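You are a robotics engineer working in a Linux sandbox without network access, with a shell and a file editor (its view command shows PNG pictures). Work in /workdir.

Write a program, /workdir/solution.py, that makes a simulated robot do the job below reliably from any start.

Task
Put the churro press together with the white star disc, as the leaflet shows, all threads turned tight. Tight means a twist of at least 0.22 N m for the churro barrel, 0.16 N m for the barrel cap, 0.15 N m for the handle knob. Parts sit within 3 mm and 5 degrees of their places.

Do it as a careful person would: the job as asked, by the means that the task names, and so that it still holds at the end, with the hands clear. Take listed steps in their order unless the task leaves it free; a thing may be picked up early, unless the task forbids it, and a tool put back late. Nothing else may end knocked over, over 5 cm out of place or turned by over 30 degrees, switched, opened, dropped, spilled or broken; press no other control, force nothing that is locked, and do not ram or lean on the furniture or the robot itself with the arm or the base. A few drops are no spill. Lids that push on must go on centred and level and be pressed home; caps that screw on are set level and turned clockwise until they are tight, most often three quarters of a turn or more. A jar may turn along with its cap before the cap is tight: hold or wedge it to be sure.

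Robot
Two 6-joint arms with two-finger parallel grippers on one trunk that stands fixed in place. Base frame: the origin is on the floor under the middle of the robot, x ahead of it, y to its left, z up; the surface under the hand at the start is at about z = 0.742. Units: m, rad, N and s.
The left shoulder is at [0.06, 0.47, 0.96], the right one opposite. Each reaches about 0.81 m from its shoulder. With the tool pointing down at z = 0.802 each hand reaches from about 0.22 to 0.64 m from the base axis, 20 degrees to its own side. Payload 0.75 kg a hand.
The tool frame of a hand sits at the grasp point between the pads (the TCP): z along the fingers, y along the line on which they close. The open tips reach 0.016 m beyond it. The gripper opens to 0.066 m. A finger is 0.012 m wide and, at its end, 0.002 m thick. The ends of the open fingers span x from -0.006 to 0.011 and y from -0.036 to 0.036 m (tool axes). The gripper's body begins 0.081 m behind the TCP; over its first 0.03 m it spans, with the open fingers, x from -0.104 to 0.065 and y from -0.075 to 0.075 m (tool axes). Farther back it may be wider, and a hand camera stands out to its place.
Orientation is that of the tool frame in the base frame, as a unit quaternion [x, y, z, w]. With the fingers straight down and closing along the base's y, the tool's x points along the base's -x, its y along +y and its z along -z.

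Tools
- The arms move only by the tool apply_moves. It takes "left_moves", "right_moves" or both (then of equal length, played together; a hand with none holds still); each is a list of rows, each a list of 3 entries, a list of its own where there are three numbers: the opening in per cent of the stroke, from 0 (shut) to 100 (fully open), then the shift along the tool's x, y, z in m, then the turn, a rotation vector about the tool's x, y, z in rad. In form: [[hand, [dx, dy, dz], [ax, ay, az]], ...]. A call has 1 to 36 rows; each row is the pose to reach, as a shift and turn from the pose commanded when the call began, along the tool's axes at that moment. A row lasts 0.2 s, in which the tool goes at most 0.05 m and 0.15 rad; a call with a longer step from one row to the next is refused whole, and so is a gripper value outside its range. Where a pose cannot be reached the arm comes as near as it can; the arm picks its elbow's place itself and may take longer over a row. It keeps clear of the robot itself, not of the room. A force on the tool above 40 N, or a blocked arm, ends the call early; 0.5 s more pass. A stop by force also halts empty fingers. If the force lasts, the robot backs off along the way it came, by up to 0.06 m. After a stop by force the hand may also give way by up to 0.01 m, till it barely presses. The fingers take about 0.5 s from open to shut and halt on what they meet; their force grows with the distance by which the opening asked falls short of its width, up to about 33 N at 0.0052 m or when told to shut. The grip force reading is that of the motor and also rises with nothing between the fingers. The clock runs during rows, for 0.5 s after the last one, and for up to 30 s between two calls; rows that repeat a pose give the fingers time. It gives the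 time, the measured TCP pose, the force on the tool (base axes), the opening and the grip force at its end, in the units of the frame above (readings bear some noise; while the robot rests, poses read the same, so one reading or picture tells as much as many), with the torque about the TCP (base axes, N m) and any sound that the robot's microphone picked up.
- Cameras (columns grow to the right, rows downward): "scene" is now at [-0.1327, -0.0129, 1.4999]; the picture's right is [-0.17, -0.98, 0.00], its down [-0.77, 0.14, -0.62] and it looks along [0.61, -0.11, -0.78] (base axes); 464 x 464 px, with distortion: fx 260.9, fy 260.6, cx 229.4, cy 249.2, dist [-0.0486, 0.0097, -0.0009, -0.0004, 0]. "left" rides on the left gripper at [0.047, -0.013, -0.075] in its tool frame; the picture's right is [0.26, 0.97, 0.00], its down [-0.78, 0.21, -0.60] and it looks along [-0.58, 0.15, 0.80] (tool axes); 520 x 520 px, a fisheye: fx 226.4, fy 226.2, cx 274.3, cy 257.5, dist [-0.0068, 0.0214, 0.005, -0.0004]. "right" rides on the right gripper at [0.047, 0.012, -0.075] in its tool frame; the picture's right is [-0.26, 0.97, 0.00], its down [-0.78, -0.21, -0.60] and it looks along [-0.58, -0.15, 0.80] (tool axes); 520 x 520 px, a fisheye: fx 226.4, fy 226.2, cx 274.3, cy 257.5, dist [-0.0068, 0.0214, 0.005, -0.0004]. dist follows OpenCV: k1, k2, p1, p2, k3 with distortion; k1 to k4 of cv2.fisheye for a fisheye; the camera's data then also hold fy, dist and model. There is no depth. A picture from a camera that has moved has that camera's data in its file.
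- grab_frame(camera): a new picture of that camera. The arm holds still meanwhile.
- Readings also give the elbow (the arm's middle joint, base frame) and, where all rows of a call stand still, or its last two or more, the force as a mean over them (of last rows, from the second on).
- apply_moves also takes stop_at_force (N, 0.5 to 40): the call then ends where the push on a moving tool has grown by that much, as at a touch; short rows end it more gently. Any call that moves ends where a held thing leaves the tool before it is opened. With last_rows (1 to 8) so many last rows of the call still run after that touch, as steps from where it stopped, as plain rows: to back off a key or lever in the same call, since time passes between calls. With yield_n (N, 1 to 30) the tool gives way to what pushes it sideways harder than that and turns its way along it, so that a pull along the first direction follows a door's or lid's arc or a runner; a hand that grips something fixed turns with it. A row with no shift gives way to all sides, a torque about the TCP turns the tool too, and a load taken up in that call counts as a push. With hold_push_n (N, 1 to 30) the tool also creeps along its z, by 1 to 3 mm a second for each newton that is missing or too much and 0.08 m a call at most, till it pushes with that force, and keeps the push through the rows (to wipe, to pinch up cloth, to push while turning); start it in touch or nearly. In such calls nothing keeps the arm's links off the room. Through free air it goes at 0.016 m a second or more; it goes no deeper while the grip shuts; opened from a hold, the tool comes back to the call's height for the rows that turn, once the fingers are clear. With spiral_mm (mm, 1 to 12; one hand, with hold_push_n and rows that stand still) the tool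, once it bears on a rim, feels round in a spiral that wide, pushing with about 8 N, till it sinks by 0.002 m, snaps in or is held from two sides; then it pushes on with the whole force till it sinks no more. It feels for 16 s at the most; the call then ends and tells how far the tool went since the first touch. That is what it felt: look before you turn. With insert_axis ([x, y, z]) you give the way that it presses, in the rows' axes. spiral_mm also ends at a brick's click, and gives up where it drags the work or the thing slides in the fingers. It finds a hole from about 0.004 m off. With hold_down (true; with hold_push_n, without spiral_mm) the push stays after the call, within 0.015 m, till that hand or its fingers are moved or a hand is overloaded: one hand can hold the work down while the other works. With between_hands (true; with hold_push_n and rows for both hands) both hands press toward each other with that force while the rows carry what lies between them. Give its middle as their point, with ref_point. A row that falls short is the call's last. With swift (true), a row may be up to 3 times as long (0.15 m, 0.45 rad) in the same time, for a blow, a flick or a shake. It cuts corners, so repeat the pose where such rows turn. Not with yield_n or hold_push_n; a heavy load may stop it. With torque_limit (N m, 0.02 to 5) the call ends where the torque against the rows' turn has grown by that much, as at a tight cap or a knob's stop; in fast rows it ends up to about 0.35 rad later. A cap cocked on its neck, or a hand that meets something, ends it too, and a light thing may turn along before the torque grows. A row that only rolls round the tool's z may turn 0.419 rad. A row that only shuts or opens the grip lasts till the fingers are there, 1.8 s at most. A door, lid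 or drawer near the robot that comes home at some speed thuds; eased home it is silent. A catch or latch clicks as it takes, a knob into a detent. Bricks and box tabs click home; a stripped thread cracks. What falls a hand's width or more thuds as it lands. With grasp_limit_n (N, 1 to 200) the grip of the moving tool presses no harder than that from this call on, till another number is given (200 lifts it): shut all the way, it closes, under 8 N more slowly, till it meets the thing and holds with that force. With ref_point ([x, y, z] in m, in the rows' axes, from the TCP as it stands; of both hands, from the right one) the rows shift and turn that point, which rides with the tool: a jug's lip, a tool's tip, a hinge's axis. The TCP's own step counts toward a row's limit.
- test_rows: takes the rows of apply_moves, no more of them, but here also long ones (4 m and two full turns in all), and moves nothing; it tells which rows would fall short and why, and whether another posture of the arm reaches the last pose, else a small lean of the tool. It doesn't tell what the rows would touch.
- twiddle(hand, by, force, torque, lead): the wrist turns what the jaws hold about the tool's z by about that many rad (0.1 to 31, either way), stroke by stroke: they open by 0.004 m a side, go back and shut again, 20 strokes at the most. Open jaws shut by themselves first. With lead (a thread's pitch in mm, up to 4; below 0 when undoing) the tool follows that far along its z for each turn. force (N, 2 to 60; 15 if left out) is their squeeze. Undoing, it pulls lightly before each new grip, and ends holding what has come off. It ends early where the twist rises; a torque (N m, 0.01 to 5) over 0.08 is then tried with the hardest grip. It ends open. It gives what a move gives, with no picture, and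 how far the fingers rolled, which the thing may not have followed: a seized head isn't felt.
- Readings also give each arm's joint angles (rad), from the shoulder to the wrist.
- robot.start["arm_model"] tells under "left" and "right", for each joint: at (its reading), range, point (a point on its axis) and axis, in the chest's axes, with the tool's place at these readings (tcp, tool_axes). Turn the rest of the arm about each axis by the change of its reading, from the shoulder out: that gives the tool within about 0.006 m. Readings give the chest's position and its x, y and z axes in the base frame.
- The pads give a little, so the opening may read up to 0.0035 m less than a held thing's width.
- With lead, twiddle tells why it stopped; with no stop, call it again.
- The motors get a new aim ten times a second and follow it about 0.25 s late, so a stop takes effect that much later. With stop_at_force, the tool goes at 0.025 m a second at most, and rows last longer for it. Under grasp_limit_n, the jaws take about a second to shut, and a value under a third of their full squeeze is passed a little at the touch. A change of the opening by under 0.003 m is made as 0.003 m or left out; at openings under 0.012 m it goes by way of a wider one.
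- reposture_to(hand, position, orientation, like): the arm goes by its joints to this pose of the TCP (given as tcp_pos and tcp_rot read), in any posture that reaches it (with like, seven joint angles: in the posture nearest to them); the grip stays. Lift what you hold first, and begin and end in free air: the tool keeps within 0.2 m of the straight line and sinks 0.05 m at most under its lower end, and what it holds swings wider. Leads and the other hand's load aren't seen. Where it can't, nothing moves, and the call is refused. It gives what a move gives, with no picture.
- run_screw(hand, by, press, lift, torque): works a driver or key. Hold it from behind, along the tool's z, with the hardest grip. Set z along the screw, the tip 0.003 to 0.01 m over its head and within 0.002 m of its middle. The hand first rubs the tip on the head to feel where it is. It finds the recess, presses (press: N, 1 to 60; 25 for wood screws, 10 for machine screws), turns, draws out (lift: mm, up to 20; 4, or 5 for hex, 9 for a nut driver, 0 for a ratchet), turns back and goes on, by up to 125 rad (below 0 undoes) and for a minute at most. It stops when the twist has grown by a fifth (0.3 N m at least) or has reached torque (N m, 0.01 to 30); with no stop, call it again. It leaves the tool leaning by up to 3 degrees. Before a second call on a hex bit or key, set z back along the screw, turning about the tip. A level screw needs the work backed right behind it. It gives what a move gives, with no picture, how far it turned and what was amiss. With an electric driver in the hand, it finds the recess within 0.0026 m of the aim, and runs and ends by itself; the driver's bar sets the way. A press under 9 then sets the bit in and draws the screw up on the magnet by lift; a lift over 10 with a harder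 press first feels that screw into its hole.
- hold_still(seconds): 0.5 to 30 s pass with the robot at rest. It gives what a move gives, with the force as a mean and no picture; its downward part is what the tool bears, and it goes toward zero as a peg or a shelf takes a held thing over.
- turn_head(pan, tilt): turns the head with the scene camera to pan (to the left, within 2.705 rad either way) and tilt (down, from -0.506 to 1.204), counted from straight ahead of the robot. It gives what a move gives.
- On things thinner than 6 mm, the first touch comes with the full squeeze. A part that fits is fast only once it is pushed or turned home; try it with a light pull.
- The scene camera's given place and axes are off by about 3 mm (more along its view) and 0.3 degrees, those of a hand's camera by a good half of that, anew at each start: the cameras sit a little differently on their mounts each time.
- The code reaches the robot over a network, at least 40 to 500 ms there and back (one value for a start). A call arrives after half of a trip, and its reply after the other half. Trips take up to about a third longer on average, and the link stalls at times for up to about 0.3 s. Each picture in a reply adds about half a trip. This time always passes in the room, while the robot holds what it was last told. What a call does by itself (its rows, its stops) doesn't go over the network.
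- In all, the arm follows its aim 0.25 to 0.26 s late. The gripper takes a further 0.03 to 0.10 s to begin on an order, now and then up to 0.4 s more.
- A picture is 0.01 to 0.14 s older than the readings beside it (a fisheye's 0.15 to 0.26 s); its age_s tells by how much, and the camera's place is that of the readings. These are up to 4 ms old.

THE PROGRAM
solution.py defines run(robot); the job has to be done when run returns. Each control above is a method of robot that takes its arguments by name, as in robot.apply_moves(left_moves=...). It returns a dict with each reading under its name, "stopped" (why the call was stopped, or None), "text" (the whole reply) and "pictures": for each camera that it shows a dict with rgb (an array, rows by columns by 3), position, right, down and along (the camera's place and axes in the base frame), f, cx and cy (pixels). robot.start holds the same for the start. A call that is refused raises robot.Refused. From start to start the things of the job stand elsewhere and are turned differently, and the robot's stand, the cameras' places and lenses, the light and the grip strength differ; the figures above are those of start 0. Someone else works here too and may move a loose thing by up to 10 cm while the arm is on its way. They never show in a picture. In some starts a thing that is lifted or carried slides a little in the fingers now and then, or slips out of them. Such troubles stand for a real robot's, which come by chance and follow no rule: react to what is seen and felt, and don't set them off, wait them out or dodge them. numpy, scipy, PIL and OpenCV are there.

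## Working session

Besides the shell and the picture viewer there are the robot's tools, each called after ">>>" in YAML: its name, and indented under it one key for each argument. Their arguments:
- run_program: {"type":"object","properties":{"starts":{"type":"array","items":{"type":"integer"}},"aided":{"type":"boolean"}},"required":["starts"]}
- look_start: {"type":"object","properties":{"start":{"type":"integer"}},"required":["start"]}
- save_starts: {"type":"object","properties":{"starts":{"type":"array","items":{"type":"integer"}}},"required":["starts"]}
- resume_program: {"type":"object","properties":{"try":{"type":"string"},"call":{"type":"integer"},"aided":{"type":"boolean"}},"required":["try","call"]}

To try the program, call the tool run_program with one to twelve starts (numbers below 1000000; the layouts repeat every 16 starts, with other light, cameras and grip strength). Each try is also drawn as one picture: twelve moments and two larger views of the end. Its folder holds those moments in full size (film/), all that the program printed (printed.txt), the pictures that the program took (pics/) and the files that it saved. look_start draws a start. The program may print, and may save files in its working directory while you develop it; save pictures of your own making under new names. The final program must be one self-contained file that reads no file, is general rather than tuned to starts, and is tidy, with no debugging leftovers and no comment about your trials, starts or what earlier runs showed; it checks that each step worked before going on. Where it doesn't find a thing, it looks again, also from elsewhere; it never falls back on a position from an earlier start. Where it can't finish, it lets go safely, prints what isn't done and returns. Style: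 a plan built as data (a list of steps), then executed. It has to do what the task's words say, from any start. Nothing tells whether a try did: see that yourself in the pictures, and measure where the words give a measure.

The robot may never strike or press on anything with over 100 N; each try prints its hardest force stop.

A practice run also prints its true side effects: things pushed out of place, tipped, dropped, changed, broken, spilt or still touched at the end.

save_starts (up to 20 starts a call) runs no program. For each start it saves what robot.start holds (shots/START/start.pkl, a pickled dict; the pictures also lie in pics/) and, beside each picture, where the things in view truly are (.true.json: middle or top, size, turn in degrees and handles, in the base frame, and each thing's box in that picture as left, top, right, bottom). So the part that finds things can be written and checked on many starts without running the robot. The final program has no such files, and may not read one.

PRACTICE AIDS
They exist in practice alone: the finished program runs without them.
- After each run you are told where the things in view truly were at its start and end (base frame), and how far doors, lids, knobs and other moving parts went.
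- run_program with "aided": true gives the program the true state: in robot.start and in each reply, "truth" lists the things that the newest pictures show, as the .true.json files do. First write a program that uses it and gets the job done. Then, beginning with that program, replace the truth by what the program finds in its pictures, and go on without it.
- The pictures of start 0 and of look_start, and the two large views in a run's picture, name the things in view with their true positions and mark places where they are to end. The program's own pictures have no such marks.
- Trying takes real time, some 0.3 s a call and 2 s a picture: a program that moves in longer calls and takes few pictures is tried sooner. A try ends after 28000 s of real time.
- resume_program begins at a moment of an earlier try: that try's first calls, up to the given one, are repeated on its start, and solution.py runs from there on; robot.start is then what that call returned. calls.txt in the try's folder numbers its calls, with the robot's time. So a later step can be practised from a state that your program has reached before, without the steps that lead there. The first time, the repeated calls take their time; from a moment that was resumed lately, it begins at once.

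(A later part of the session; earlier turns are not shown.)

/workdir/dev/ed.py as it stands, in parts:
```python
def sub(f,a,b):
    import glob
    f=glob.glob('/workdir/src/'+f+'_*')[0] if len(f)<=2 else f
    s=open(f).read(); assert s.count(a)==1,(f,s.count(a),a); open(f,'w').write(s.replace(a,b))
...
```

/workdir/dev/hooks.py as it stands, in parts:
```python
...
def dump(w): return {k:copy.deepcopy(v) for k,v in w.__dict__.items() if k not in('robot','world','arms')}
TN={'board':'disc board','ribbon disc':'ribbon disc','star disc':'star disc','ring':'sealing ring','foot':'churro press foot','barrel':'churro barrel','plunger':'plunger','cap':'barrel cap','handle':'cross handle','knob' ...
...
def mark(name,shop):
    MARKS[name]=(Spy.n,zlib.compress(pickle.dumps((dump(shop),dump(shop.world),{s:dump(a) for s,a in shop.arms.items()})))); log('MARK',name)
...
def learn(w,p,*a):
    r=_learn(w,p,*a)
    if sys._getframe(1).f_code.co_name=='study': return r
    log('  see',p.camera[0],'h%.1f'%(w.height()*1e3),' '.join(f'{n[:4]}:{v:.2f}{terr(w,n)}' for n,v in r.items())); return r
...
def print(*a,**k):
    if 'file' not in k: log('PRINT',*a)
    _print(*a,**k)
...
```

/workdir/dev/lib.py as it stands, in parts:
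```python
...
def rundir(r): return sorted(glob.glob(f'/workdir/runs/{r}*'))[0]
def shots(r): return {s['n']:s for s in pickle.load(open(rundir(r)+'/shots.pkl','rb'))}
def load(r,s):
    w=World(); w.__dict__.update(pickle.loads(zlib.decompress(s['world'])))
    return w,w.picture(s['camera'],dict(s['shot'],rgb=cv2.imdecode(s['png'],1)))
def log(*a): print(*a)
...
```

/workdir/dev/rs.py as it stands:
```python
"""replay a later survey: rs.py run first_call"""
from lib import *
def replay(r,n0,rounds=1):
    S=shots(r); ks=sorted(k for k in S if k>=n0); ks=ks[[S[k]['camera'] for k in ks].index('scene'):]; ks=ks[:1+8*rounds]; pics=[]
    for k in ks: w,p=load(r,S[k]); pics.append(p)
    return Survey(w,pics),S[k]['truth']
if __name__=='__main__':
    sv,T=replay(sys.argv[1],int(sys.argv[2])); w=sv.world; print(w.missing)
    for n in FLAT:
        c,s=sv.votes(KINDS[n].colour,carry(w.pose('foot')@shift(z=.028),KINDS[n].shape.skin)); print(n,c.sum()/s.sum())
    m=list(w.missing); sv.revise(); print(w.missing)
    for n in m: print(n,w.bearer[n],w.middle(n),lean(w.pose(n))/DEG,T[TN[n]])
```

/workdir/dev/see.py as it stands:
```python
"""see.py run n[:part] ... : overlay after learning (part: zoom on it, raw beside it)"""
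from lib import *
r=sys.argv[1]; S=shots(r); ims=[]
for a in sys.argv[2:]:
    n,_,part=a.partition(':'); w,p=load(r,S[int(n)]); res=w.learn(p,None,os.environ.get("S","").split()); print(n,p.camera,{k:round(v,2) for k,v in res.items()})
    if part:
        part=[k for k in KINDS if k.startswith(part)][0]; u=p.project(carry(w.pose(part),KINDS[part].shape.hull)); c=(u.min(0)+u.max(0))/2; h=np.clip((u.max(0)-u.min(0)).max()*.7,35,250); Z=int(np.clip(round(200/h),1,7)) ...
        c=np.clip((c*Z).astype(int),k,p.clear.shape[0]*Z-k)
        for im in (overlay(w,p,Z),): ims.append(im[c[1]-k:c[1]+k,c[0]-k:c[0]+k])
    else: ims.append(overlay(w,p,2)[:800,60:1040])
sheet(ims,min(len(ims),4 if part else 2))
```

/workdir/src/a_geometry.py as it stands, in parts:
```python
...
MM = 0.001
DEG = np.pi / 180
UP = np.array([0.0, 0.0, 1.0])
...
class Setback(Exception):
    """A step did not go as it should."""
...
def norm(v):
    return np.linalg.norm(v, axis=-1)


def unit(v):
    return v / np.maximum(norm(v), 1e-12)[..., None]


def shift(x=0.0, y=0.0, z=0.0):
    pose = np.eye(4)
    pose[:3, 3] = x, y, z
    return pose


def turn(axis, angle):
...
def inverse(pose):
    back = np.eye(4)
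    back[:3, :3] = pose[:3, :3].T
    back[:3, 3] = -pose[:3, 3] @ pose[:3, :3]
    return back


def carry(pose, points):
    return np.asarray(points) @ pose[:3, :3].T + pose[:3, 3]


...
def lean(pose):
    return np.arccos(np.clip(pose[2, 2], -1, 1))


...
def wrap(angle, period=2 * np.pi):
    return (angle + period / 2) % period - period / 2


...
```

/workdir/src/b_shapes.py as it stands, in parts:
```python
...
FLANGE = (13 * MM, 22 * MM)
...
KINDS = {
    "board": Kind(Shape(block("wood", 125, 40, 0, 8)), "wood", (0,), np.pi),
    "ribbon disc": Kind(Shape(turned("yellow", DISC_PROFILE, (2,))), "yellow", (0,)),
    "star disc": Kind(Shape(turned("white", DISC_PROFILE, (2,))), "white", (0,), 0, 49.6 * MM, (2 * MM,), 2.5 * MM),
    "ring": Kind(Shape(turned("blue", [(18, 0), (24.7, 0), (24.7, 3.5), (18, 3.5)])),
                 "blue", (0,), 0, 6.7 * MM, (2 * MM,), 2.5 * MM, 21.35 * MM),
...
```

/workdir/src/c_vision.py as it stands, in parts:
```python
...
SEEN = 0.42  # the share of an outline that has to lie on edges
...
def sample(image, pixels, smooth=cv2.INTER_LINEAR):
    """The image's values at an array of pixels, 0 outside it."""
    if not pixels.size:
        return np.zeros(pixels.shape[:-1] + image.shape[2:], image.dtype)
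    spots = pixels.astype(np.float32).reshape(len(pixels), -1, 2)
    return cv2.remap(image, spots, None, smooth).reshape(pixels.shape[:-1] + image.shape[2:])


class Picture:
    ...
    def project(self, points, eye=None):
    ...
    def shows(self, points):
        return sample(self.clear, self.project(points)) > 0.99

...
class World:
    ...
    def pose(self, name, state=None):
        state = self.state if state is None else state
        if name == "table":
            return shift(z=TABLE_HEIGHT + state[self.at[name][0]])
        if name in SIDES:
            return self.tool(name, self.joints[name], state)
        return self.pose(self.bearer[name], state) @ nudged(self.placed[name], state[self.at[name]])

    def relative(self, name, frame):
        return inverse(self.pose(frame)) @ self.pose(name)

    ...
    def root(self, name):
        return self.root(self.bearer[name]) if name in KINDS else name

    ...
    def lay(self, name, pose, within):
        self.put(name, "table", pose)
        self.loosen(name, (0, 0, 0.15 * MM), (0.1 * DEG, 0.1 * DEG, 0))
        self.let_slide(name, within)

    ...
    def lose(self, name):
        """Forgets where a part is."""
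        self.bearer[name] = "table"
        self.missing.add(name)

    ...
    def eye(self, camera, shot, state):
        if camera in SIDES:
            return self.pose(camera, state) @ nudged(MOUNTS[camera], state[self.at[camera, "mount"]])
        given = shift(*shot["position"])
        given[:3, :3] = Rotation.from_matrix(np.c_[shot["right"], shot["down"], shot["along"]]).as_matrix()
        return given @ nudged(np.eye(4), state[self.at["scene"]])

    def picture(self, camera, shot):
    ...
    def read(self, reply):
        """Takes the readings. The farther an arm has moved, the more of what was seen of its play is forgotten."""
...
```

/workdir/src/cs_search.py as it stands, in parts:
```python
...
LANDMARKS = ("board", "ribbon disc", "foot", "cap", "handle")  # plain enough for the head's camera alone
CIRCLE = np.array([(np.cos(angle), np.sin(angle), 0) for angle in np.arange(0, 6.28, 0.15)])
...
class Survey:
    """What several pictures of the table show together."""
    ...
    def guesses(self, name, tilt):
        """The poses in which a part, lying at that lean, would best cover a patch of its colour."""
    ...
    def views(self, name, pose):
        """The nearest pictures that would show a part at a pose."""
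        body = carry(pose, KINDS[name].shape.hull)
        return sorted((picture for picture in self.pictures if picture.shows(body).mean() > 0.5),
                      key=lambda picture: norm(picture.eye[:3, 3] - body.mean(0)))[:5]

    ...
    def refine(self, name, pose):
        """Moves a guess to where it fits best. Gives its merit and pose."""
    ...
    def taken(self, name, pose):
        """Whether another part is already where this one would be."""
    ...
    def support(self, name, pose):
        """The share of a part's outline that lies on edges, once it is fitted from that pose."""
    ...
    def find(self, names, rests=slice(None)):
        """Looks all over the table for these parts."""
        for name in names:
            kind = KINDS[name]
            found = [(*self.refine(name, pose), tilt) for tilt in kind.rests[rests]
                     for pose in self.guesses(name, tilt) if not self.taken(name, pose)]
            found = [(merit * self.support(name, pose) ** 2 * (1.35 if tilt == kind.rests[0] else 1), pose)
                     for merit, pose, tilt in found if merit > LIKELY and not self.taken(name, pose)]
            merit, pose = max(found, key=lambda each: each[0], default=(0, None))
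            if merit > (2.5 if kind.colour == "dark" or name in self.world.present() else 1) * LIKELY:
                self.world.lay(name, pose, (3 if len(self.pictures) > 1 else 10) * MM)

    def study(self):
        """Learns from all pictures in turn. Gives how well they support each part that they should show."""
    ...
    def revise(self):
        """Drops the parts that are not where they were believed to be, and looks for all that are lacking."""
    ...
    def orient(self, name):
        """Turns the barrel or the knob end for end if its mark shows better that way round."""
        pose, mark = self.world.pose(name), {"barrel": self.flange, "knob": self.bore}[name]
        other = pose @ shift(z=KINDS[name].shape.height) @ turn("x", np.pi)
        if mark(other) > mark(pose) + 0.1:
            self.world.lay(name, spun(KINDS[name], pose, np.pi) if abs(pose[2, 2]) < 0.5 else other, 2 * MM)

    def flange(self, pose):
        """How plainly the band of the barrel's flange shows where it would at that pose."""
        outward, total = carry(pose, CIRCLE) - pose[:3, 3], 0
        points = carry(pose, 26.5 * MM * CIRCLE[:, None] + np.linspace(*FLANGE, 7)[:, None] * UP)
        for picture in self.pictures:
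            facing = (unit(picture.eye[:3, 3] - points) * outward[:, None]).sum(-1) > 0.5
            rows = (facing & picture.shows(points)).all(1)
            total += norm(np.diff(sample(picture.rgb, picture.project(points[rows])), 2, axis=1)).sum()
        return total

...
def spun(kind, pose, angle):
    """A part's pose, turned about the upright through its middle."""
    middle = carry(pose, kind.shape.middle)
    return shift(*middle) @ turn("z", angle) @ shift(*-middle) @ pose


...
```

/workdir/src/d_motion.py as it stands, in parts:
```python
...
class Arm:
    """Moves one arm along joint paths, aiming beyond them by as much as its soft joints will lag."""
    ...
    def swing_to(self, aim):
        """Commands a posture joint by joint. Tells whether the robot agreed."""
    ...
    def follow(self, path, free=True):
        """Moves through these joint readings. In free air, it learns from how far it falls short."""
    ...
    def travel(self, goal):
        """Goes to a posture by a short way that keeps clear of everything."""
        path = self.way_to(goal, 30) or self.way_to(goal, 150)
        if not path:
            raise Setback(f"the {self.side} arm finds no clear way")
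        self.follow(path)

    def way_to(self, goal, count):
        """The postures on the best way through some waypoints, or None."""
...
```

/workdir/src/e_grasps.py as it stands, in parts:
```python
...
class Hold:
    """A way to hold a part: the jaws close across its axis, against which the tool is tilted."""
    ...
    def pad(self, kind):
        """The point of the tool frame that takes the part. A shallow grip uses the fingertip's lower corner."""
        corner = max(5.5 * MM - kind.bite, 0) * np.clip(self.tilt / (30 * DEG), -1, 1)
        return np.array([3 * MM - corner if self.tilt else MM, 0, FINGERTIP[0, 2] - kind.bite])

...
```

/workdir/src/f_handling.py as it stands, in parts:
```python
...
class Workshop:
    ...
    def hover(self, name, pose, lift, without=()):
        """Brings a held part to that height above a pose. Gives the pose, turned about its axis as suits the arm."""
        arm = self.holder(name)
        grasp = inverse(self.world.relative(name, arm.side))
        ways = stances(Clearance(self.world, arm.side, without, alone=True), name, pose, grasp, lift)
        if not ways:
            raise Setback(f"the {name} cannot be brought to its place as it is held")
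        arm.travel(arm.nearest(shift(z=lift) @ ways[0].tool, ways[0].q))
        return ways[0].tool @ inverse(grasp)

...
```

View /workdir/dev/v.png

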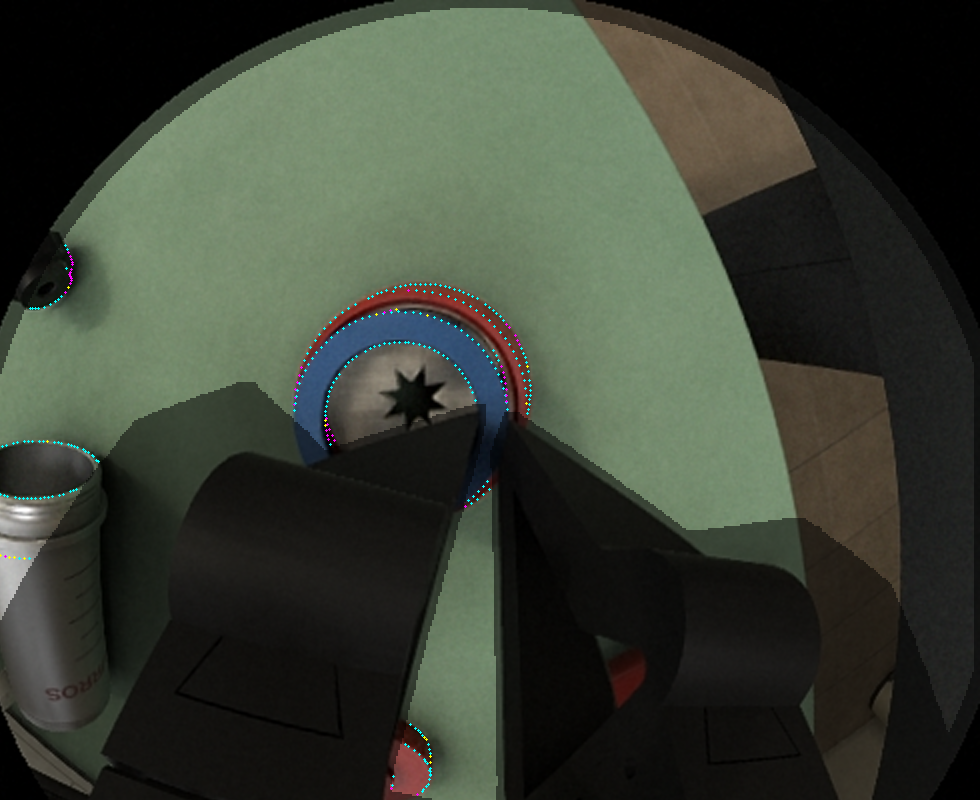

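```bash
cd /workdir/dev && cat > t_.py <<'E'
from lib import *
D=pickle.load(open('sa.pkl','rb'))
L=MM*np.array([0,2.3,1.6,0,1,0])
def show(r,side,a,b,every):
    C=pickle.load(open(rundir(r.strip('/'))+'/calls.pkl','rb')); print(r,'reposture at',[n for n,k,x,_ in C if k=='reposture_to' and x['hand']==side])
    for n,s,q0,a0,ap,ar,q1,m in [x for x in D[r] if x[1]==side and a<=x[0]<=b][::every]:
        print(n,m,q1.round(2),((q1-ar-L*Arm.load(q1))*1e3).round(0).astype(int))
show('/044_start7','left',0,470,9)
show('/044_start1','right',0,520,12)
E
python t_.py
```

```text
/044_start7 reposture at [1, 570, 616, 731, 841]
5 17 [-0.26 -0.53  2.   -0.    1.68 -0.26] [ 2  2 -2 -5  1  0]
54 9 [ 0.76  1.09  0.73 -0.02  0.78 -0.05] [ 0 -3  5  0 -1 -2]
102 11 [ 1.2   0.85  1.04 -0.    0.96 -0.13] [ 0 -5  5 -2  0  0]
151 29 [ 0.64  0.46  1.11  0.03  1.46 -1.75] [ -6   6 -15   3   1   1]
176 5 [ 1.09  1.01  0.92 -0.05  1.18  0.54] [ -2   6 -15   1   8  -3]
186 9 [ 1.09  0.95  0.89 -0.05  1.25  0.53] [  0   3 -11   0   1  -2]
231 8 [ 1.1   0.89  1.03  0.03  0.92 -0.25] [ -2   8 -15   3   4  -3]
243 5 [ 1.1   0.89  1.03  0.03  0.92 -0.24] [ -5   6 -15   5   9  -8]
252 4 [ 1.1   0.89  1.04  0.02  0.92 -0.24] [ -3   6 -12   0  12  -6]
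262 5 [ 1.1   0.89  1.03  0.02  0.92 -0.24] [ -3   6 -14   0  13  -9]
272 5 [ 1.11  0.89  1.03  0.03  0.91 -0.24] [  1   6 -18  -1   4   0]
285 19 [ 0.57  0.5   1.7  -0.03  1.17  0.03] [ -3   0 -13   2   4  -4]
296 5 [ 0.58  0.57  1.76 -0.03  1.04  0.03] [  0   2 -14   3   7  -3]
309 5 [1.03 0.96 0.9  0.25 1.2  1.72] [ -5   5 -19   1  13  -4]
319 5 [1.03 0.96 0.9  0.26 1.2  1.71] [ -4   5 -13   6  10  -5]
329 5 [1.03 0.96 0.9  0.26 1.21 1.71] [  0   5 -18  -4  15   2]
338 4 [1.03 0.96 0.91 0.25 1.19 1.72] [ -2   5 -10  -1   0   0]
348 4 [1.03 0.96 0.9  0.25 1.2  1.72] [ -4   5 -16   0  12   0]
358 5 [1.03 0.96 0.91 0.25 1.19 1.72] [ -1   2 -17   1   6  -1]
368 4 [1.03 0.96 0.9  0.25 1.2  1.73] [  0   6 -18  -4  12   5]
377 5 [1.03 0.96 0.9  0.25 1.2  1.73] [ -3   5 -17   1   9   2]
398 32 [-0.26 -0.53  2.    0.    1.68 -0.25] [  2  10 -11   2   1   4]
434 5 [0.78 1.19 0.72 0.7  0.6  0.83] [ -1   9 -21 -12  11  18]
452 16 [0.77 0.53 1.   0.   1.61 1.37] [ -5  13 -20   2   8  -4]
/044_start1 reposture at [2, 30, 40, 68, 79, 99, 110, 231, 241]
6 28 [-0.26 -0.54  2.    0.    1.68 -0.26] [-3 -3  2  2  1 -1]
50 33 [ 0.98  0.92  1.23  0.75  0.37 -1.  ] [  0  -6   3  10   2 -14]
87 11 [0.65 1.11 0.71 0.03 1.87 0.12] [-2  2 -3  1 -3 -2]
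117 4 [0.89 0.97 1.12 0.02 1.69 0.1 ] [ 1 -1 -6 -2  2  2]
168 4 [ 0.92  0.39  1.26 -0.01  1.19  2.92] [ 1 -1  0 -5  2 -1]
232 12 [ 0.82  0.41  2.59 -0.27 -0.81  0.35] [ -7  -4   3 -17   4   6]
345 8 [ 1.    1.01  0.92 -0.03  1.26 -0.05] [-2  5 -6 11 -1 -7]
358 6 [ 1.    1.03  0.92 -0.02  1.21 -0.05] [-7 -6 -3 14 -4 -9]
374 4 [ 1.03  0.67  1.51 -0.01  0.98 -0.06] [ -7  -5   4  10 -13  -9]
388 4 [ 1.03  0.67  1.51 -0.01  0.99 -0.06] [ -8  -5   2  16 -10 -19]
403 5 [ 1.03  0.67  1.51 -0.02  0.98 -0.04] [ -8  -4   1  10 -11 -10]
438 4 [ 0.99  0.67  1.51 -0.03  0.99 -1.21] [ -5  -8   2  13 -10 -11]
482 5 [ 0.88  0.34  1.9  -0.03  0.93  0.1 ] [-10  -6   0  11 -11 -13]
499 5 [ 0.99  0.53  1.43 -0.02  1.2  -0.07] [ -9  -8   2  12 -13 -13]
514 5 [ 0.99  0.54  1.42 -0.03  1.21 -0.07] [-12  -7   2  15  -8 -18]
```

```bash
cd /workdir && X='boar|ribb|star|ring|hand|knob|plun' W=130 ./pr 044_start0 9 2 | head -75
```

```text
298 LINE_UP barrel foot
300 see r foot:0.81[-1 -2 -0] barr:0.77[-1 -1 0]
302 see r foot:0.83[-1 -2 -0] barr:0.76[0 -1 -0]
302 = [ 0.12 -0.05 0.4 0.29 0.1 0.04] barrel [0.331, -0.069, 0.843] yaw -150.0 tilt 179 foot [0.332, -0.068, 0.76] yaw 155.0 tilt 
309 CHECK_SEATED right barrel
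310 see r foot:0.64[-1 -2 -0] barr:0.68[-1 -3 2]
310 = [ 1.41 -1.14 -2.49] barrel [0.323, -0.07, 0.83] yaw 126.0 tilt 180 foot [0.324, -0.071, 0.76] yaw 82.0 tilt 0
310 STEP 4 screw barrel t None real 930
311 roll -2.8 2.7999999999999803 0.08183064519447918 0.1251863905190746
314 PRINT screw barrel: the fingers missed the barrel
341 = boar[0 -2 -5] ribb[0 -3 -1] foot[-2 -2 -1] cap[-1 -3 -0] hand[0 -3 -0] ring[-2 -3 -0] star[-2 -1 0] plun[-0 -3 0] barr[-1 -3
341 STEP 0 site foot t 828.9 real 1042
--
516 see r foot:0.82[-2 -2 -0] cap:0.68[-2 -3 6] barr:0.77[-2 -2 1]
519 see r foot:0.94[-2 -2 -0] cap:0.68[-1 -3 5] barr:0.80[-2 -2 1]
519 = [ 0.48 0.19 -0.06 0.16 -0.07 -0.01] cap [0.306, -0.105, 0.953] yaw -58.0 tilt 177 plunger [0.305, -0.105, 0.856] yaw -1.0 ti
527 LINE_UP cap barrel
529 see r foot:0.88[-2 -2 -0] cap:0.78[-3 -2 5] barr:0.66[-2 -2 1]
531 see r foot:0.88[-2 -1 -0] cap:0.74[-2 -2 5] barr:0.81[-2 -2 1]
531 = [ 0.09 -0.17 -0.67 0.17 -0.36 0.17] cap [0.306, -0.105, 0.9] yaw -58.0 tilt 177 barrel [0.306, -0.105, 0.83] yaw 138.0 tilt 
538 CHECK_SEATED right cap
539 see r foot:0.81[-0 -2 -0] cap:0.81[-2 -2 8] barr:0.72[-0 -3 1]
539 PRINT put_on cap: the cap does not sit in its place
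570 = boar[1 -3 -5] ribb[1 -3 -1] foot[-1 -3 -1] cap[-1 -2 6] hand[-0 -2 -0] ring[-3 -1 -0] star[-2 -1 0] plun[-6 -1 -4] barr[-1 -
570 STEP 7 put_on cap t 1310.8 real 1808
570 STEP 8 tighten cap t 1310.8 real 1808
570 STEADY barrel
574 see l foot:0.78[-1 -2 -1] cap:0.58[-1 -2 5] barr:0.78[-1 -3 -2]
576 see l foot:0.67[-1 -2 -1] cap:0.47[-1 -2 5] barr:0.89[-1 -3 -2]
579 roll -2.8 2.7999999999999803 0.028274950523088822 0.037837262287406276
581 see r foot:0.89[-1 -2 -1] cap:0.86[-1 -2 5] barr:0.76[-1 -3 -2]
591 PRINT tighten cap: the right arm fell short: stopped in row 3 (right hand): the force on the tool passed its limit at 40 N (th
623 = boar[1 -2 -5] ribb[1 -3 -1] foot[-1 -3 -1] cap[3 2 7] hand[0 -3 -0] ring[-1 8 -0] star[-0 9 0] plun[-2 3 -5] barr[-2 -3 -2] 
623 STEP 8 tighten cap t 1466.5 real 2027
--
627 see l foot:0.78[-1 -3 -1] cap:0.14[3 2 6] barr:0.84[-2 -3 -2]
629 see l foot:0.66[-1 -3 -1] cap:0.09[3 3 6] barr:0.91[-2 -3 -2]
632 roll -2.8 2.7999999999999803 0.029708238638199436 0.03915788972559117
634 see r foot:0.95[-1 -3 -1] cap:0.69[-1 -2 5] barr:0.68[-2 -4 -2]
651 see r foot:0.61[1 -4 -1] cap:0.72[-0 -2 8] barr:0.69[1 -4 -2]
651 depth [ -4.46 5.62 123.84] 113.3 cap [0.307, -0.103, 0.894] yaw -2.0 tilt 180 barrel [0.306, -0.093, 0.83] yaw 138.0 tilt 0
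733 see r foot:0.56[-3 -0 -1] cap:0.76[-0 -2 7] barr:0.46[-4 -1 -2]
733 depth [ -2.28 5.32 123.05] 110.6 cap [0.301, -0.098, 0.894] yaw 40.0 tilt 180 barrel [0.306, -0.093, 0.83] yaw 137.0 tilt 0
783 see r foot:0.84[-1 -2 -1] cap:0.16[8 -9 5] barr:0.82[-1 -2 -2]
783 PRINT tighten cap: the cap is not where it should be
814 = boar[1 -3 -5] ribb[1 -3 -1] foot[-2 -2 -1] cap[6 -10 5] hand[0 -3 -0] ring[-2 12 -0] star[-1 12 0] plun[7 -3 -4] barr[-2 -2 
814 STEP 8 tighten cap t 1781.1 real 2751
814 STEADY barrel
818 see l foot:0.79[-2 -2 -1] cap:0.16[6 -10 5] barr:0.89[-2 -2 -2]
820 see l foot:0.66[-2 -2 -1] cap:0.07[6 -10 5] barr:0.95[-2 -2 -2]
824 roll -2.8 2.7999999999999803 0.03104028045076522 0.03874413344465812
826 see r foot:1.00[-2 -2 -1] cap:0.13[6 -10 5]
826 PRINT tighten cap: the cap is not where it should be
834 PRINT done 8 calls 834
835 END foot [0.306, -0.092, 0.76] yaw 69.0 tilt 0
```

```bash
cd /workdir/dev && cat > t_.py <<'E'
from lib import *
import re
def flange(picture,pose):
    outward=carry(pose, CIRCLE) - pose[:3, 3]
    points = carry(pose, 26.5 * MM * CIRCLE[:, None] + np.linspace(*FLANGE, 7)[:, None] * UP)
    facing = (unit(picture.eye[:3, 3] - points) * outward[:, None]).sum(-1) > 0.3
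    rows = (facing & picture.shows(points)).all(1)
    v=norm(np.diff(sample(picture.rgb, picture.project(points[rows])), 2, axis=1)).sum(1)
    return f'{np.median(v):.0f}/{len(v)}' if len(v)>2 else '-'
for d in sorted(glob.glob('/workdir/runs/04[34]_*')+glob.glob('/workdir/runs/037_*')):
    r=d.split('/')[-1]; L=open(d+'/log.txt').read().split('\n'); S=shots(r); out=[]
    for i,l in enumerate(L):
        if 'PICK barrel' in l:
            o=[]
            for m in [m for m in L[i+1:i+5] if ' see ' in m][:2]:
                w,p=load(r,S[int(m.split()[0])]); w.learn(p,['barrel'],['barrel']); P=w.pose('barrel')
                o.append(flange(p,P)+':'+flange(p,P@shift(z=.12)@turn('x',np.pi)))
            out.append(('L ' if lean(P)>1 else 'U ')+' '.join(o))
    print(r[-7:],' | '.join(out))
E
python t_.py
```

```text
start32 L 136/5:21/11 -:17/9 | U -:- -:-
start33 L 118/7:20/11 -:28/9 | U -:- -:-
start34 L 527/14:19/14 531/14:17/13 | U -:- -:-
start35 L 392/14:18/14 534/13:21/13 | L 255/14:17/13 355/13:17/12 | U -:- -:-
start37 L 158/5:26/11 -:32/9 | U -:- -:-
start39 L 309/15:21/15 265/13:22/14 | L 100/14:18/13 118/14:20/11 | L -:97/6 -:- | U -:- -:-
start42 
start43 L 213/14:27/14 242/14:19/13 | U -:- -:-
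start44 L 203/14:39/14 165/3:47/14 | U -:- -:-
start45 L 80/6:- -:- | L 114/7:31/11 -:29/10 | U -:- -:-
start46 L 369/14:25/14 296/14:21/13 | U -:- -:-
start47 L 349/13:18/14 427/13:19/14 | U -:- -:-
start48 L 64/5:32/11 -:34/8 | U -:- -:-
start49 L 397/14:37/15 433/13:32/13 | U -:- -:-
start50 L 393/14:25/14 464/13:20/13 | U -:- -:-
start51 L 326/14:34/14 448/14:27/13 | U -:- -:-
start52 L -:17/9 -:17/4 | U -:- -:-
start53 L 159/13:16/14 219/12:24/14 | U -:- -:-
start54 L 169/14:19/14 195/14:21/13 | U -:- -:-
start55 L 509/14:15/14 357/13:23/14 | U -:- -:-
start56 L 221/14:22/13 261/13:22/13 | U -:- -:-
start57 L 117/7:- -:- | L 239/14:30/15 296/13:32/14 | L 113/4:23/10 -:27/7 | U -:- -:-
start58 L 148/13:9/11 159/13:12/10 | L 339/14:19/14 294/13:15/13 | U -:- -:-
start59 L 382/14:13/15 342/14:12/13 | U -:- -:-
_start0 L 47/14:195/13 48/13:420/13 | U -:- -:- | L 155/13:44/15 180/12:42/14 | U -:- -:-
_start1 L 459/13:24/15 298/13:25/14 | U -:- -:-
_start2 L 394/14:29/15 520/14:24/13 | U -:- -:-
_start3 L 538/14:30/15 579/14:21/13 | U -:- -:-
_start4 L -:30/10 -:27/6 | U -:- -:-
_start6 
_start7 L 522/14:35/14 548/14:40/14 | L 106/14:28/13 155/14:30/12 | L 202/14:42/14 350/14:34/13 | U -:- -:-
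_start9 L 195/7:- -:- | L -:36/4 -:- | U -:- -:-
```

```bash
cd /workdir/dev && cat > t_.py <<'E'
from lib import *
def flange(picture,pose,f=.3):
    outward=carry(pose, CIRCLE) - pose[:3, 3]
    points = carry(pose, 26.5 * MM * CIRCLE[:, None] + np.linspace(*FLANGE, 7)[:, None] * UP)
    facing = (unit(picture.eye[:3, 3] - points) * outward[:, None]).sum(-1) > f
    rows = (facing & picture.shows(points)).all(1)
    v=norm(np.diff(sample(picture.rgb, picture.project(points[rows])), 2, axis=1)).sum(1)
    return v
OUT={}
for d in sorted(glob.glob('/workdir/runs/04[34]_*')+glob.glob('/workdir/runs/037_*')):
    r=d.split('/')[-1]; S=shots(r); ks=sorted(S); w,_=load(r,S[ks[9]]); P=w.pose('barrel'); Q=P@shift(z=.12)@turn('x',np.pi)
    if r=='044_start0': P,Q=Q,P
    o=[]
    for k in ks[:9]:
        w0,p=load(r,S[k]); w.read(p.readings); w.learn(p); P=w.pose('barrel'); Q=P@shift(z=.12)@turn('x',np.pi)
        if r=='044_start0': P,Q=Q,P
        o.append((flange(p,P),flange(p,Q),norm((p.eye-P)[:3,3])))
    OUT[r]=o; f=lambda v:f'{np.median(v):.0f}' if len(v)>2 else '-'
    print(r[-7:],' '.join(f'{f(a)}:{f(b)}' for a,b,d in o))
pickle.dump(OUT,open('fl.pkl','wb'))
E
python t_.py
```

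```text
start32 9:7 3:6 -:- 4:6 -:- 65:12 33:12 -:13 -:-
start33 11:10 31:8 -:12 43:18 56:11 25:13 122:15 42:9 131:15
start34 12:9 -:- -:16 19:6 71:13 92:10 175:9 -:9 138:10
start35 21:6 -:- -:- 13:10 64:19 125:10 70:11 43:8 55:8
start37 9:6 21:5 32:11 41:12 34:13 41:10 180:13 53:10 181:19
start39 16:11 27:8 86:8 -:- 125:12 42:6 40:8 38:10 -:10
start42 13:9 11:7 -:18 19:7 -:- 31:11 29:11 -:- -:11
start43 9:9 17:10 -:- -:- 47:- 48:8 38:10 86:14 -:-
start44 5:4 50:13 152:15 86:9 159:15 -:13 30:- 39:17 42:21
start45 7:5 23:9 52:13 56:15 90:15 20:7 55:- 27:11 55:9
start46 16:7 18:- 65:- 25:4 57:7 62:14 75:11 47:14 76:12
start47 15:7 72:10 141:13 33:12 29:11 75:- 92:- 34:6 55:10
start48 10:11 13:5 -:- 28:4 -:- 35:12 39:11 -:19 -:-
start49 16:5 84:10 95:14 181:15 226:12 28:12 123:24 81:17 151:19
start50 17:11 -:- -:10 22:5 52:11 53:10 79:18 -:12 54:15
start51 28:6 -:- -:- 21:16 71:23 142:16 56:16 66:10 -:14
start52 19:12 -:- -:- 33:5 50:11 96:13 35:9 42:11 22:9
start53 10:5 36:8 38:9 78:8 73:17 28:12 74:10 35:9 92:12
start54 14:12 39:8 64:13 48:15 53:13 21:3 59:9 20:9 38:6
start55 15:10 16:8 59:9 -:- 53:9 44:6 64:7 78:8 -:12
start56 13:8 69:7 86:15 76:16 93:14 16:6 46:7 -:9 43:8
start57 5:5 21:14 41:- 34:18 56:13 31:6 72:8 53:8 68:8
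start58 6:9 15:10 52:10 27:9 -:15 -:- 21:- 31:6 45:12
start59 10:9 28:13 -:- -:- 67:- 59:5 41:5 98:10 -:-
_start0 6:14 3:7 -:- 4:10 -:- 8:13 7:17 -:24 -:15
_start1 30:5 57:7 71:8 79:10 123:9 33:14 175:16 57:15 136:21
_start2 21:10 -:- -:19 19:12 72:18 38:10 45:12 -:12 47:11
_start3 20:5 -:- -:- 15:11 46:21 265:13 89:9 127:9 -:9
_start4 19:16 -:- -:- 12:6 28:9 328:23 64:17 92:18 44:14
_start6 17:7 24:8 57:10 52:9 51:8 36:5 72:8 18:11 40:8
_start7 7:7 21:13 79:18 -:- 129:22 28:9 55:12 45:16 -:18
_start9 9:7 27:9 53:- 35:18 43:11 18:6 55:9 29:9 47:10
```

```bash
cd /workdir && for s in 0 1 4 6; do X='boar|ribb|star|ring|hand|knob|plun|foot|barr' W=100 ./lg 044_start$s | grep -A3 -E "ODDED cap|PICK cap" | grep -E "cap" | sed -E 's/\[[-0-9 ]*\]//; s/= 0.*tilt/t/' | tr '\n' ';'; echo; done; cd dev; python see.py 044_start6 97:cap 126:cap; cp v.png v1.png; python see.py 044_start1 88:cap 108:cap; python -c "
import cv2,numpy as np
cv2.imwrite('v.png',np.hstack([cv2.imread('v1.png'),cv2.imread('v.png')]))"
```

```text
93 PICK cap r -0.78 0.007;95 see r cap:0.86 ;97 see r cap:0.89 ;101 see r cap:0.84 ;110 PICK cap r 2.35 0.007;113 see r cap:0.82 ;115 see r cap:0.75 ;123 see r cap:0.93 ;133 ODDED cap [0.404, -0.188, 0.752] yaw -63.0 tilt 180;495 PICK cap r 0.0 0.007;497 see r cap:0.70 ;499 see r cap:0.64 ;503 see r cap:0.56 ;
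49 PICK cap r -0.78 0.007;51 see r cap:0.93 ;53 see r cap:0.90 ;57 see r cap:0.84 ;66 PICK cap r -2.61 0.007;70 see r cap:0.92 ;72 see r cap:0.95 ;77 see r cap:0.88 ;88 ODDED cap [0.414, -0.18, 0.743] yaw -23.0 tilt 180;
104 PICK cap r 0.52 0.007;108 see r cap:0.94 ;110 see r cap:0.94 ;115 see r cap:0.89 ;126 PICK cap l -2.61 0.007;133 see l cap:0.86 ;135 see l cap:0.88 ;141 see l cap:0.86 ;152 ODDED cap [0.289, -0.125, 0.742] yaw 148.0 tilt 180;178 PICK cap r 2.35 0.007;180 see r cap:0.01 ;180 PRINT site foot: the cap is not where it should be;461 PICK cap r 2.26 0.007;465 see r cap:0.91 ;467 see r cap:0.86;472 see r cap:0.93 ;483 PICK cap r -0.87 0.007;486 see r cap:0.83 ;488 see r cap:0.56 ;493 see r cap:0.64 ;503 PICK cap r 0.0 0.007;505 see r cap:0.91 ;507 see r cap:0.90 ;511 see r cap:0.74 ;
51 PICK cap r -0.78 0.007;55 see r cap:0.89 ;57 see r cap:0.80 ;70 see r cap:0.78 ;79 PICK cap r 2.26 0.007;82 see r cap:0.70 ;84 see r cap:0.73 ;88 see r cap:0.93 ;97 ODDED cap [0.347, -0.144, 0.749] yaw -151.0 tilt 180;
97 right {'cap': 0.59, 'handle': 0.42}
126 right {'foot': 0.92, 'cap': 0.79, 'barrel': 0.8}
88 right {'cap': 0.86, 'handle': 1.0, 'plunger': 0.92}
108 right {'board': 0.82, 'foot': 0.72, 'cap': 0.86, 'handle': 0.81, 'ring': 0.67, 'star disc': 0.56, 'plunger': 0.58, 'barrel': 0.48}
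```

View /workdir/dev/v.png

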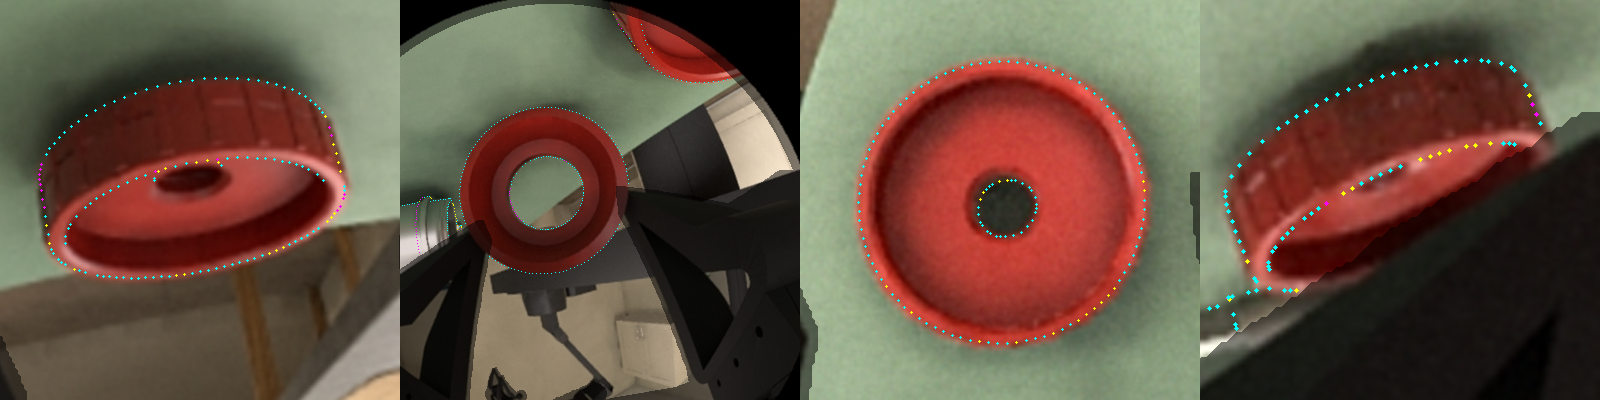

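```bash
cd /workdir/dev && grep -h "MARK odd" ../runs/044_start[0134]/log.txt ../runs/044_start9/log.txt | tr '\n' ' '; cat > t_.py <<'E'
from rs import *
def hollow(self,pose):
    out=[]
    for picture in self.views("cap", pose):
        wall,floor=(carry(pose, MM*(r*CIRCLE+z*UP)) for r,z in ((25.5,5.5),(16,11)))
        sight=unit(wall-picture.eye[:3,3])@pose[:3,:3]
        rows=((sight*CIRCLE).sum(1)>.3)&(sight[:,2]>.35)&picture.shows(wall)&picture.shows(floor)
        if rows.sum()>2:
            a,b=(sample(picture.rgb,picture.project(x[rows]))[:,0]+5 for x in (wall,floor)); red=sample(picture.maps['red'],picture.project(wall[rows]))
            out.append(round(float(np.mean(red*(1-a/b))),2))
    return out
cases=[(f'044_start{s}',int([l for l in open(f'/workdir/runs/044_start{s}/log.txt') if 'MARK odd' in l][0].split()[0])) for s in (0,1,4,3,9)]+[(f'043_start{s}',0) for s in range(48,56)]
for r,n in cases:
    sv,T=replay(r,n); w=sv.world
    if not n: sv.find(LANDMARKS,slice(1))
    sv.study(); sv.study(); w.lose('cap'); o=[]
    for tilt in KINDS['cap'].rests:
        F=sorted([sv.refine('cap',p) for p in sv.guesses('cap',tilt) if not sv.taken('cap',p)],key=lambda x:-x[0])[:2 if 1<tilt<2 else 1]
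        for m,p in F:
            if m>.3: o.append(f"{tilt/DEG:.0f}: m {m:.2f} s {sv.support('cap',p):.2f} {hollow(sv,p)}")
    print(r,T[TN['cap']]['tilt'],*o,sep=' | ')
E
python t_.py
```

```text
133 MARK odd 146 MARK odd 131 MARK odd 152 MARK odd 116 MARK odd 044_start0 | 180 | 0: m 0.70 s 0.77 [] | 180: m 0.89 s 0.75 [0.21, 0.38, 0.34, 0.33, 0.5]
044_start1 | 180 | 0: m 0.69 s 0.79 [] | 180: m 0.92 s 0.79 [0.42, 0.34, 0.44, 0.5]
044_start4 | 180 | 0: m 0.73 s 0.76 [] | 180: m 0.92 s 0.84 [0.31, 0.2, 0.21, 0.19]
044_start3 | 90 | 90: m 0.93 s 0.98 [0.23] | 90: m 0.83 s 0.83 []
044_start9 | 90 | 90: m 0.94 s 0.96 [0.14] | 90: m 0.86 s 0.78 [0.04]
043_start48 | 0 | 0: m 0.82 s 0.91 [] | 180: m 0.68 s 0.79 [-0.05, -0.03, 0.07, -0.04]
043_start49 | 0 | 0: m 0.80 s 0.92 [] | 180: m 0.75 s 0.82 [0.03, -0.01, 0.02, -0.02]
043_start50 | 0 | 0: m 0.80 s 0.93 [] | 180: m 0.62 s 0.83 [-0.01, -0.26, -0.29, -0.39, -0.33]
043_start51 | 0 | 0: m 0.83 s 0.93 [] | 180: m 0.76 s 0.82 [-0.12, 0.03]
043_start52 | 0 | 0: m 0.86 s 0.93 [] | 180: m 0.64 s 0.82 [-0.0, 0.0, -0.01, 0.02, 0.02]
043_start53 | 0 | 0: m 0.81 s 0.93 [] | 180: m 0.79 s 0.83 [-0.07, -0.08, 0.04]
043_start54 | 0 | 0: m 0.84 s 0.90 [] | 180: m 0.58 s 0.81 [0.02, 0.03, -0.02, -0.03, 0.01]
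043_start55 | 0 | 0: m 0.83 s 0.95 [] | 180: m 0.76 s 0.83 [-0.03, -0.02, 0.05]
```

```bash
cd /workdir/dev && cat ed.py; cat > e_.py <<'E'
from ed import *
sub('d_','''            raise Setback(f"the {self.side} arm finds no clear way")
        self.follow(path)
''','''            raise Setback(f"the {self.side} arm finds no clear way")
        self.follow(path)
        self.swing_to(self.aim)  # rows are relative, so whatever the robot made of them would add up
''')
sub('cs','''            found = [(merit * self.support(name, pose) ** 2 * (1.35 if tilt == kind.rests[0] else 1), pose)
''','''            favour = {kind.rests[0]: 1 if name in self.world.fallen else 1.35}
            found = [(merit * self.support(name, pose) ** 2 * favour.get(tilt, 1), pose)
''')
sub('cs','''        """Turns the barrel or the knob end for end if its mark shows better that way round."""''','''        """Turns the barrel or the knob end for end if its mark shows better that way round. Tells whether it did."""''')
sub('cs','''        if mark(other) > mark(pose) + 0.1:
            self.world.lay(name, spun(KINDS[name], pose, np.pi) if abs(pose[2, 2]) < 0.5 else other, 2 * MM)
''','''        better = mark(other) > mark(pose) + 0.1
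        if better:
            self.world.lay(name, spun(KINDS[name], pose, np.pi) if abs(pose[2, 2]) < 0.5 else other, 2 * MM)
        return better
''')
sub('cs','''            facing = (unit(picture.eye[:3, 3] - points) * outward[:, None]).sum(-1) > 0.5
            rows = (facing & picture.shows(points)).all(1)
            total += norm(np.diff(sample(picture.rgb, picture.project(points[rows])), 2, axis=1)).sum()
''','''            sight = picture.eye[:3, 3] - points
            rows = (((unit(sight) * outward[:, None]).sum(-1) > 0.3) & picture.shows(points)).all(1)
            if rows.sum() > 2:
                bands = norm(np.diff(sample(picture.rgb, picture.project(points[rows])), 2, axis=1)).sum(1)
                total += np.median(bands) * min(norm(sight).mean(), 0.3) / 50 - 0.07
''')
E
python e_.py; cat > t_.py <<'E'
from rs import *
B=[];K=[];KU=[]
for d in sorted(glob.glob('/workdir/runs/04[34]_*')+glob.glob('/workdir/runs/037_*')):
    r=d.split('/')[-1]; L=open(d+'/log.txt').read().split('\n'); S=shots(r); o=[]
    for i,l in enumerate(L):
        for n in ('barrel','knob'):
            if 'PICK '+n in l or 'SET_DOWN '+n in l:
                for m in [m for m in L[i+1:i+5] if ' see ' in m][:2]:
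                    w,p=load(r,S[int(m.split()[0])]); s=w.learn(p,[n],[n]); P=w.pose(n)
                    if w.bearer[n]!='table' or s.get(n,0)<SEEN: continue
                    sv=Survey(w,[p]); f=sv.flange if n=='barrel' else sv.bore; v=f(P@shift(z=KINDS[n].shape.height)@turn('x',np.pi))-f(P)
                    if v>-.03 and v!=0: o.append(f"{n[0]}{lean(P)/DEG:.0f}@{m.split()[0]}:{v:.2f}")
    sv,T=replay(r,0); sv.find(LANDMARKS,slice(1)); sv.revise(); P=sv.world.pose('barrel')
    print(r[-7:],'survey %.2f %.2f'%(sv.flange(P),sv.flange(P@shift(z=.12)@turn('x',np.pi))),'yaw err %.0f'%(wrap(np.arctan2(P[1,2],P[0,2])-T[TN['barrel']]['yaw']*DEG)/DEG),*o,flush=True)
E
python t_.py
```

```text
def sub(f,a,b):
    import glob
    f=glob.glob('/workdir/src/'+f+'_*')[0] if len(f)<=2 else f
    s=open(f).read(); assert s.count(a)==1,(f,s.count(a),a); open(f,'w').write(s.replace(a,b))
def cut(f,a,b,new):
    import glob
    f=glob.glob('/workdir/src/'+f+'_*')[0]; s=open(f).read(); assert s.count(a)==1,(s.count(a),a); i=s.index(a); j=s.index(b,i) if b else len(s); open(f,'w').write(s[:i]+new+s[j:])
start32 survey 1822.67 801.79 yaw err 1 b92@120:103.32
start33 survey 5799.82 1305.41 yaw err -0 b92@145:138.59 b92@147:84.01 b0@159:20.18
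start34 survey 7498.49 1032.78 yaw err -1
start35 survey 4518.99 905.67 yaw err -1
start37 survey 7659.86 1408.74 yaw err -0 b92@133:162.51
start39 survey 6117.06 1139.66 yaw err -0
start42 survey 1260.15 670.59 yaw err -0
start43 survey 2945.96 540.65 yaw err 0
start44 survey 6150.39 1348.04 yaw err -0 b92@106:277.48 b0@121:557.40
start45 survey 6332.48 816.76 yaw err 0 b92@168:190.08 b92@170:150.18
start46 survey 5198.78 793.83 yaw err -0
start47 survey 5340.74 910.90 yaw err -0 b0@150:560.25
start48 survey 1182.07 819.39 yaw err 0 b92@115:134.62
start49 survey 12083.07 1629.43 yaw err 0 b0@196:96.59
start50 survey 4290.23 1249.98 yaw err -0
start51 survey 5230.90 1279.23 yaw err -1
start52 survey 4145.28 941.95 yaw err 0 b92@94:53.10 k0@448:0.76 k0@450:0.75 k0@558:0.80 k0@561:0.74 k0@563:0.77
start53 survey 5803.75 1280.37 yaw err 0
start54 survey 5518.22 1007.00 yaw err 0
start55 survey 5054.31 870.72 yaw err -0 b0@156:275.17
start56 survey 6545.61 1046.12 yaw err -0
start57 survey 4930.43 854.46 yaw err -1 b92@155:157.01
start58 survey 2338.67 830.35 yaw err -1
start59 survey 5181.85 425.03 yaw err 0
_start0 survey 674.77 735.49 yaw err -179 b92@267:3477.52 b92@269:4673.48 b0@285:3570.51
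_start1 survey 8960.87 1367.82 yaw err 1 b0@470:412.80
_start2 survey 3628.55 1435.44 yaw err -1
_start3 survey 6863.45 946.32 yaw err -1
_start4 survey 8288.19 1351.99 yaw err -0 b92@298:133.78
_start6 survey 5094.03 956.12 yaw err 0
Still running in the background as job /tmp/bash_jobs.1000/699f87070c9b (pid 10932).Traceback (most recent call last):
  File "/workdir/dev/e_.py", line 2, in <module>
    sub('d_','''            raise Setback(f"the {self.side} arm finds no clear way")
    ~~~^^^^^^^^^^^^^^^^^^^^^^^^^^^^^^^^^^^^^^^^^^^^^^^^^^^^^^^^^^^^^^^^^^^^^^^^^^^^^
            self.follow(path)
            ^^^^^^^^^^^^^^^^^
    ...<2 lines>...
            self.swing_to(self.aim)  # rows are relative, so whatever the robot made of them would add up
            ^^^^^^^^^^^^^^^^^^^^^^^^^^^^^^^^^^^^^^^^^^^^^^^^^^^^^^^^^^^^^^^^^^^^^^^^^^^^^^^^^^^^^^^^^^^^^
    ''')
    ^^^^
  File "/workdir/dev/ed.py", line 3, in sub
    f=glob.glob('/workdir/src/'+f+'_*')[0] if len(f)<=2 else f
      ~~~~~~~~~~~~~~~~~~~~~~~~~~~~~~~~~^^^
IndexError: list index out of range
```

```bash
cd /workdir/dev && kill -- -10932; sed -i "s/sub('d_'/sub('d'/" e_.py && python e_.py && sed -i "s/for n in ('barrel','knob')/for n in ('barrel',)/; s/^    sv,T=replay/    if r[-2:] not in ('32','48','42','58','t0','33'):\n        if o: print(r[-7:],*o)\n        continue\n    sv,T=replay/" t_.py && python t_.py
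```

```text
start32 survey 0.24 -0.03 yaw err 1
start33 survey 2.03 -0.04 yaw err -0 b92@147:-0.02
start37 b92@135:-0.00 b0@148:-0.02
start39 b92@163:0.14
start42 survey 0.28 -0.07 yaw err -0
start44 b0@121:0.05
start45 b92@170:-0.02 b0@182:-0.01
start48 survey 0.33 0.00 yaw err 0 b92@117:0.01 b0@130:-0.00
start55 b0@156:-0.00
start57 b92@157:-0.01 b0@171:-0.01
start58 survey 0.66 -0.06 yaw err -1
_start0 survey 0.16 0.03 yaw err 1 b92@267:0.46 b92@269:0.96 b0@285:0.76
_start1 b0@470:-0.01
_start4 b92@298:-0.02 b0@316:-0.02
_start9 b92@254:0.02
```

```bash
cd /workdir/dev && cat > t_.py <<'E'
from rs import *
for r in ['044_start%d'%s for s in (0,2,3,4,7,9)]:
    d=rundir(r); L=open(d+'/log.txt').read().split('\n'); S=shots(r); o=[]
    for i,l in enumerate(L):
        n='knob'
        if 'PICK '+n in l or 'SET_DOWN '+n in l:
            for m in [m for m in L[i+1:i+4] if ' see ' in m][:2]:
                w,p=load(r,S[int(m.split()[0])]); s=w.learn(p,[n],[n]); P=w.pose(n)
                if w.bearer[n]!='table' or s.get(n,0)<SEEN or lean(P)<.3: continue
                sv=Survey(w,[p]); f=sv.bore; v=f(P@shift(z=KINDS[n].shape.height)@turn('x',np.pi))-f(P)
                o.append(f"{l.split()[1][0]}{lean(P)/DEG:.0f}@{m.split()[0]}:{v:.2f}")
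        if 'cannot be brought' in l:
            k=int(l.split()[0]); w,p=load(r,S[k]); w.learn(p,None,['knob']); side=w.root('knob'); print(r,k,L[i-1],[x for x in L[i-8:i] if 'PICK' in x][-1][:70])
            g=inverse(w.relative('knob',side)); print('  tilt',np.arccos(-g[2,2])/DEG,'cant',g[2,1]/DEG,'knob in tool',carry(inverse(g),(0,0,.0095))*1e3)
    print(r,*o)
    sv,T=replay(r,int([l for l in L if 'MARK odd' in l][0].split()[0])); sv.revise(); w=sv.world
    print('   ',[(n,round(lean(w.pose(n))/DEG),round(np.arctan2(*w.pose(n)[1::-1,2])/DEG),T[TN[n]]['tilt'],T[TN[n]]['yaw']) for n in w.fallen])
print([Hold('right',t*DEG,.0095).pad(KINDS['knob'])*1e3 for t in (-50,130)])
E
python t_.py
```

```text
044_start0 S90@68:0.00 P90@72:0.00 P90@74:0.00 S180@93:-0.40
    [('star disc', 0, 81, 0, -179.0), ('cap', 180, 102, 180, -63.0), ('knob', 180, -171, 180, -76.0)]
044_start2 207 207 SET_DOWN knob [ 0.43 -0.15  0.74] 197 PICK knob Hold(side='right', tilt=-0.8726646259971648, height=0.00
  tilt 58.005151085696795 cant -1.521776454863393 knob in tool [ 4.989 -0.452 13.244]
044_start2 S90@91:0.00 P90@201:0.00 P90@203:0.00 S90@233:0.00 P90@236:0.00 P90@238:0.00
    [('knob', 90, -90, 90, -179.0), ('foot', 100, -89, 101, -5.0), ('plunger', 97, -86, 96, 35.0)]
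044_start3
    [('ring', 0, -83, 0, 129.0), ('cap', 90, -90, 90, 1.0)]
044_start4 S90@67:0.00 P90@69:0.00 P90@71:0.00 S90@84:0.00 P90@88:0.00 P90@90:0.00 S180@104:-0.60 P180@645:-0.70 P180@647:0.00 S90@664:0.00 P90@668:0.00 P90@670:0.00
    [('star disc', 0, 86, 0, -165.0), ('cap', 180, -153, 180, 148.0), ('knob', 180, -52, 180, -90.0)]
044_start7 892 892 SET_DOWN knob [ 0.44 -0.18  0.75] 883 PICK knob Hold(side='right', tilt=-0.8726646259971648, height=0.00
  tilt 56.62007228907821 cant -0.751613426055536 knob in tool [ 4.806 -0.129 10.812]
044_start7 S90@85:0.00 P90@885:0.00 P90@887:0.00
    [('knob', 90, -89, 90, 1.0), ('foot', 0, -61, 0, -73.0), ('plunger', 97, -85, 96, -177.0)]
044_start9 645 645 SET_DOWN knob [ 0.36 -0.23  0.73] 635 PICK knob Hold(side='right', tilt=-0.8726646259971648, height=0.00
  tilt 55.996651468752134 cant -0.7806201397158159 knob in tool [ 4.248 -0.014 11.422]
044_start9 S90@99:0.00 P90@638:0.00 P90@640:0.00
    [('ring', 0, -37, 0, -158.0), ('cap', 90, -90, 90, -180.0), ('knob', 90, -88, 90, -178.0)]
[array([ 3.5,  0. , 11. ]), array([ 2.5,  0. , 11. ])]
```

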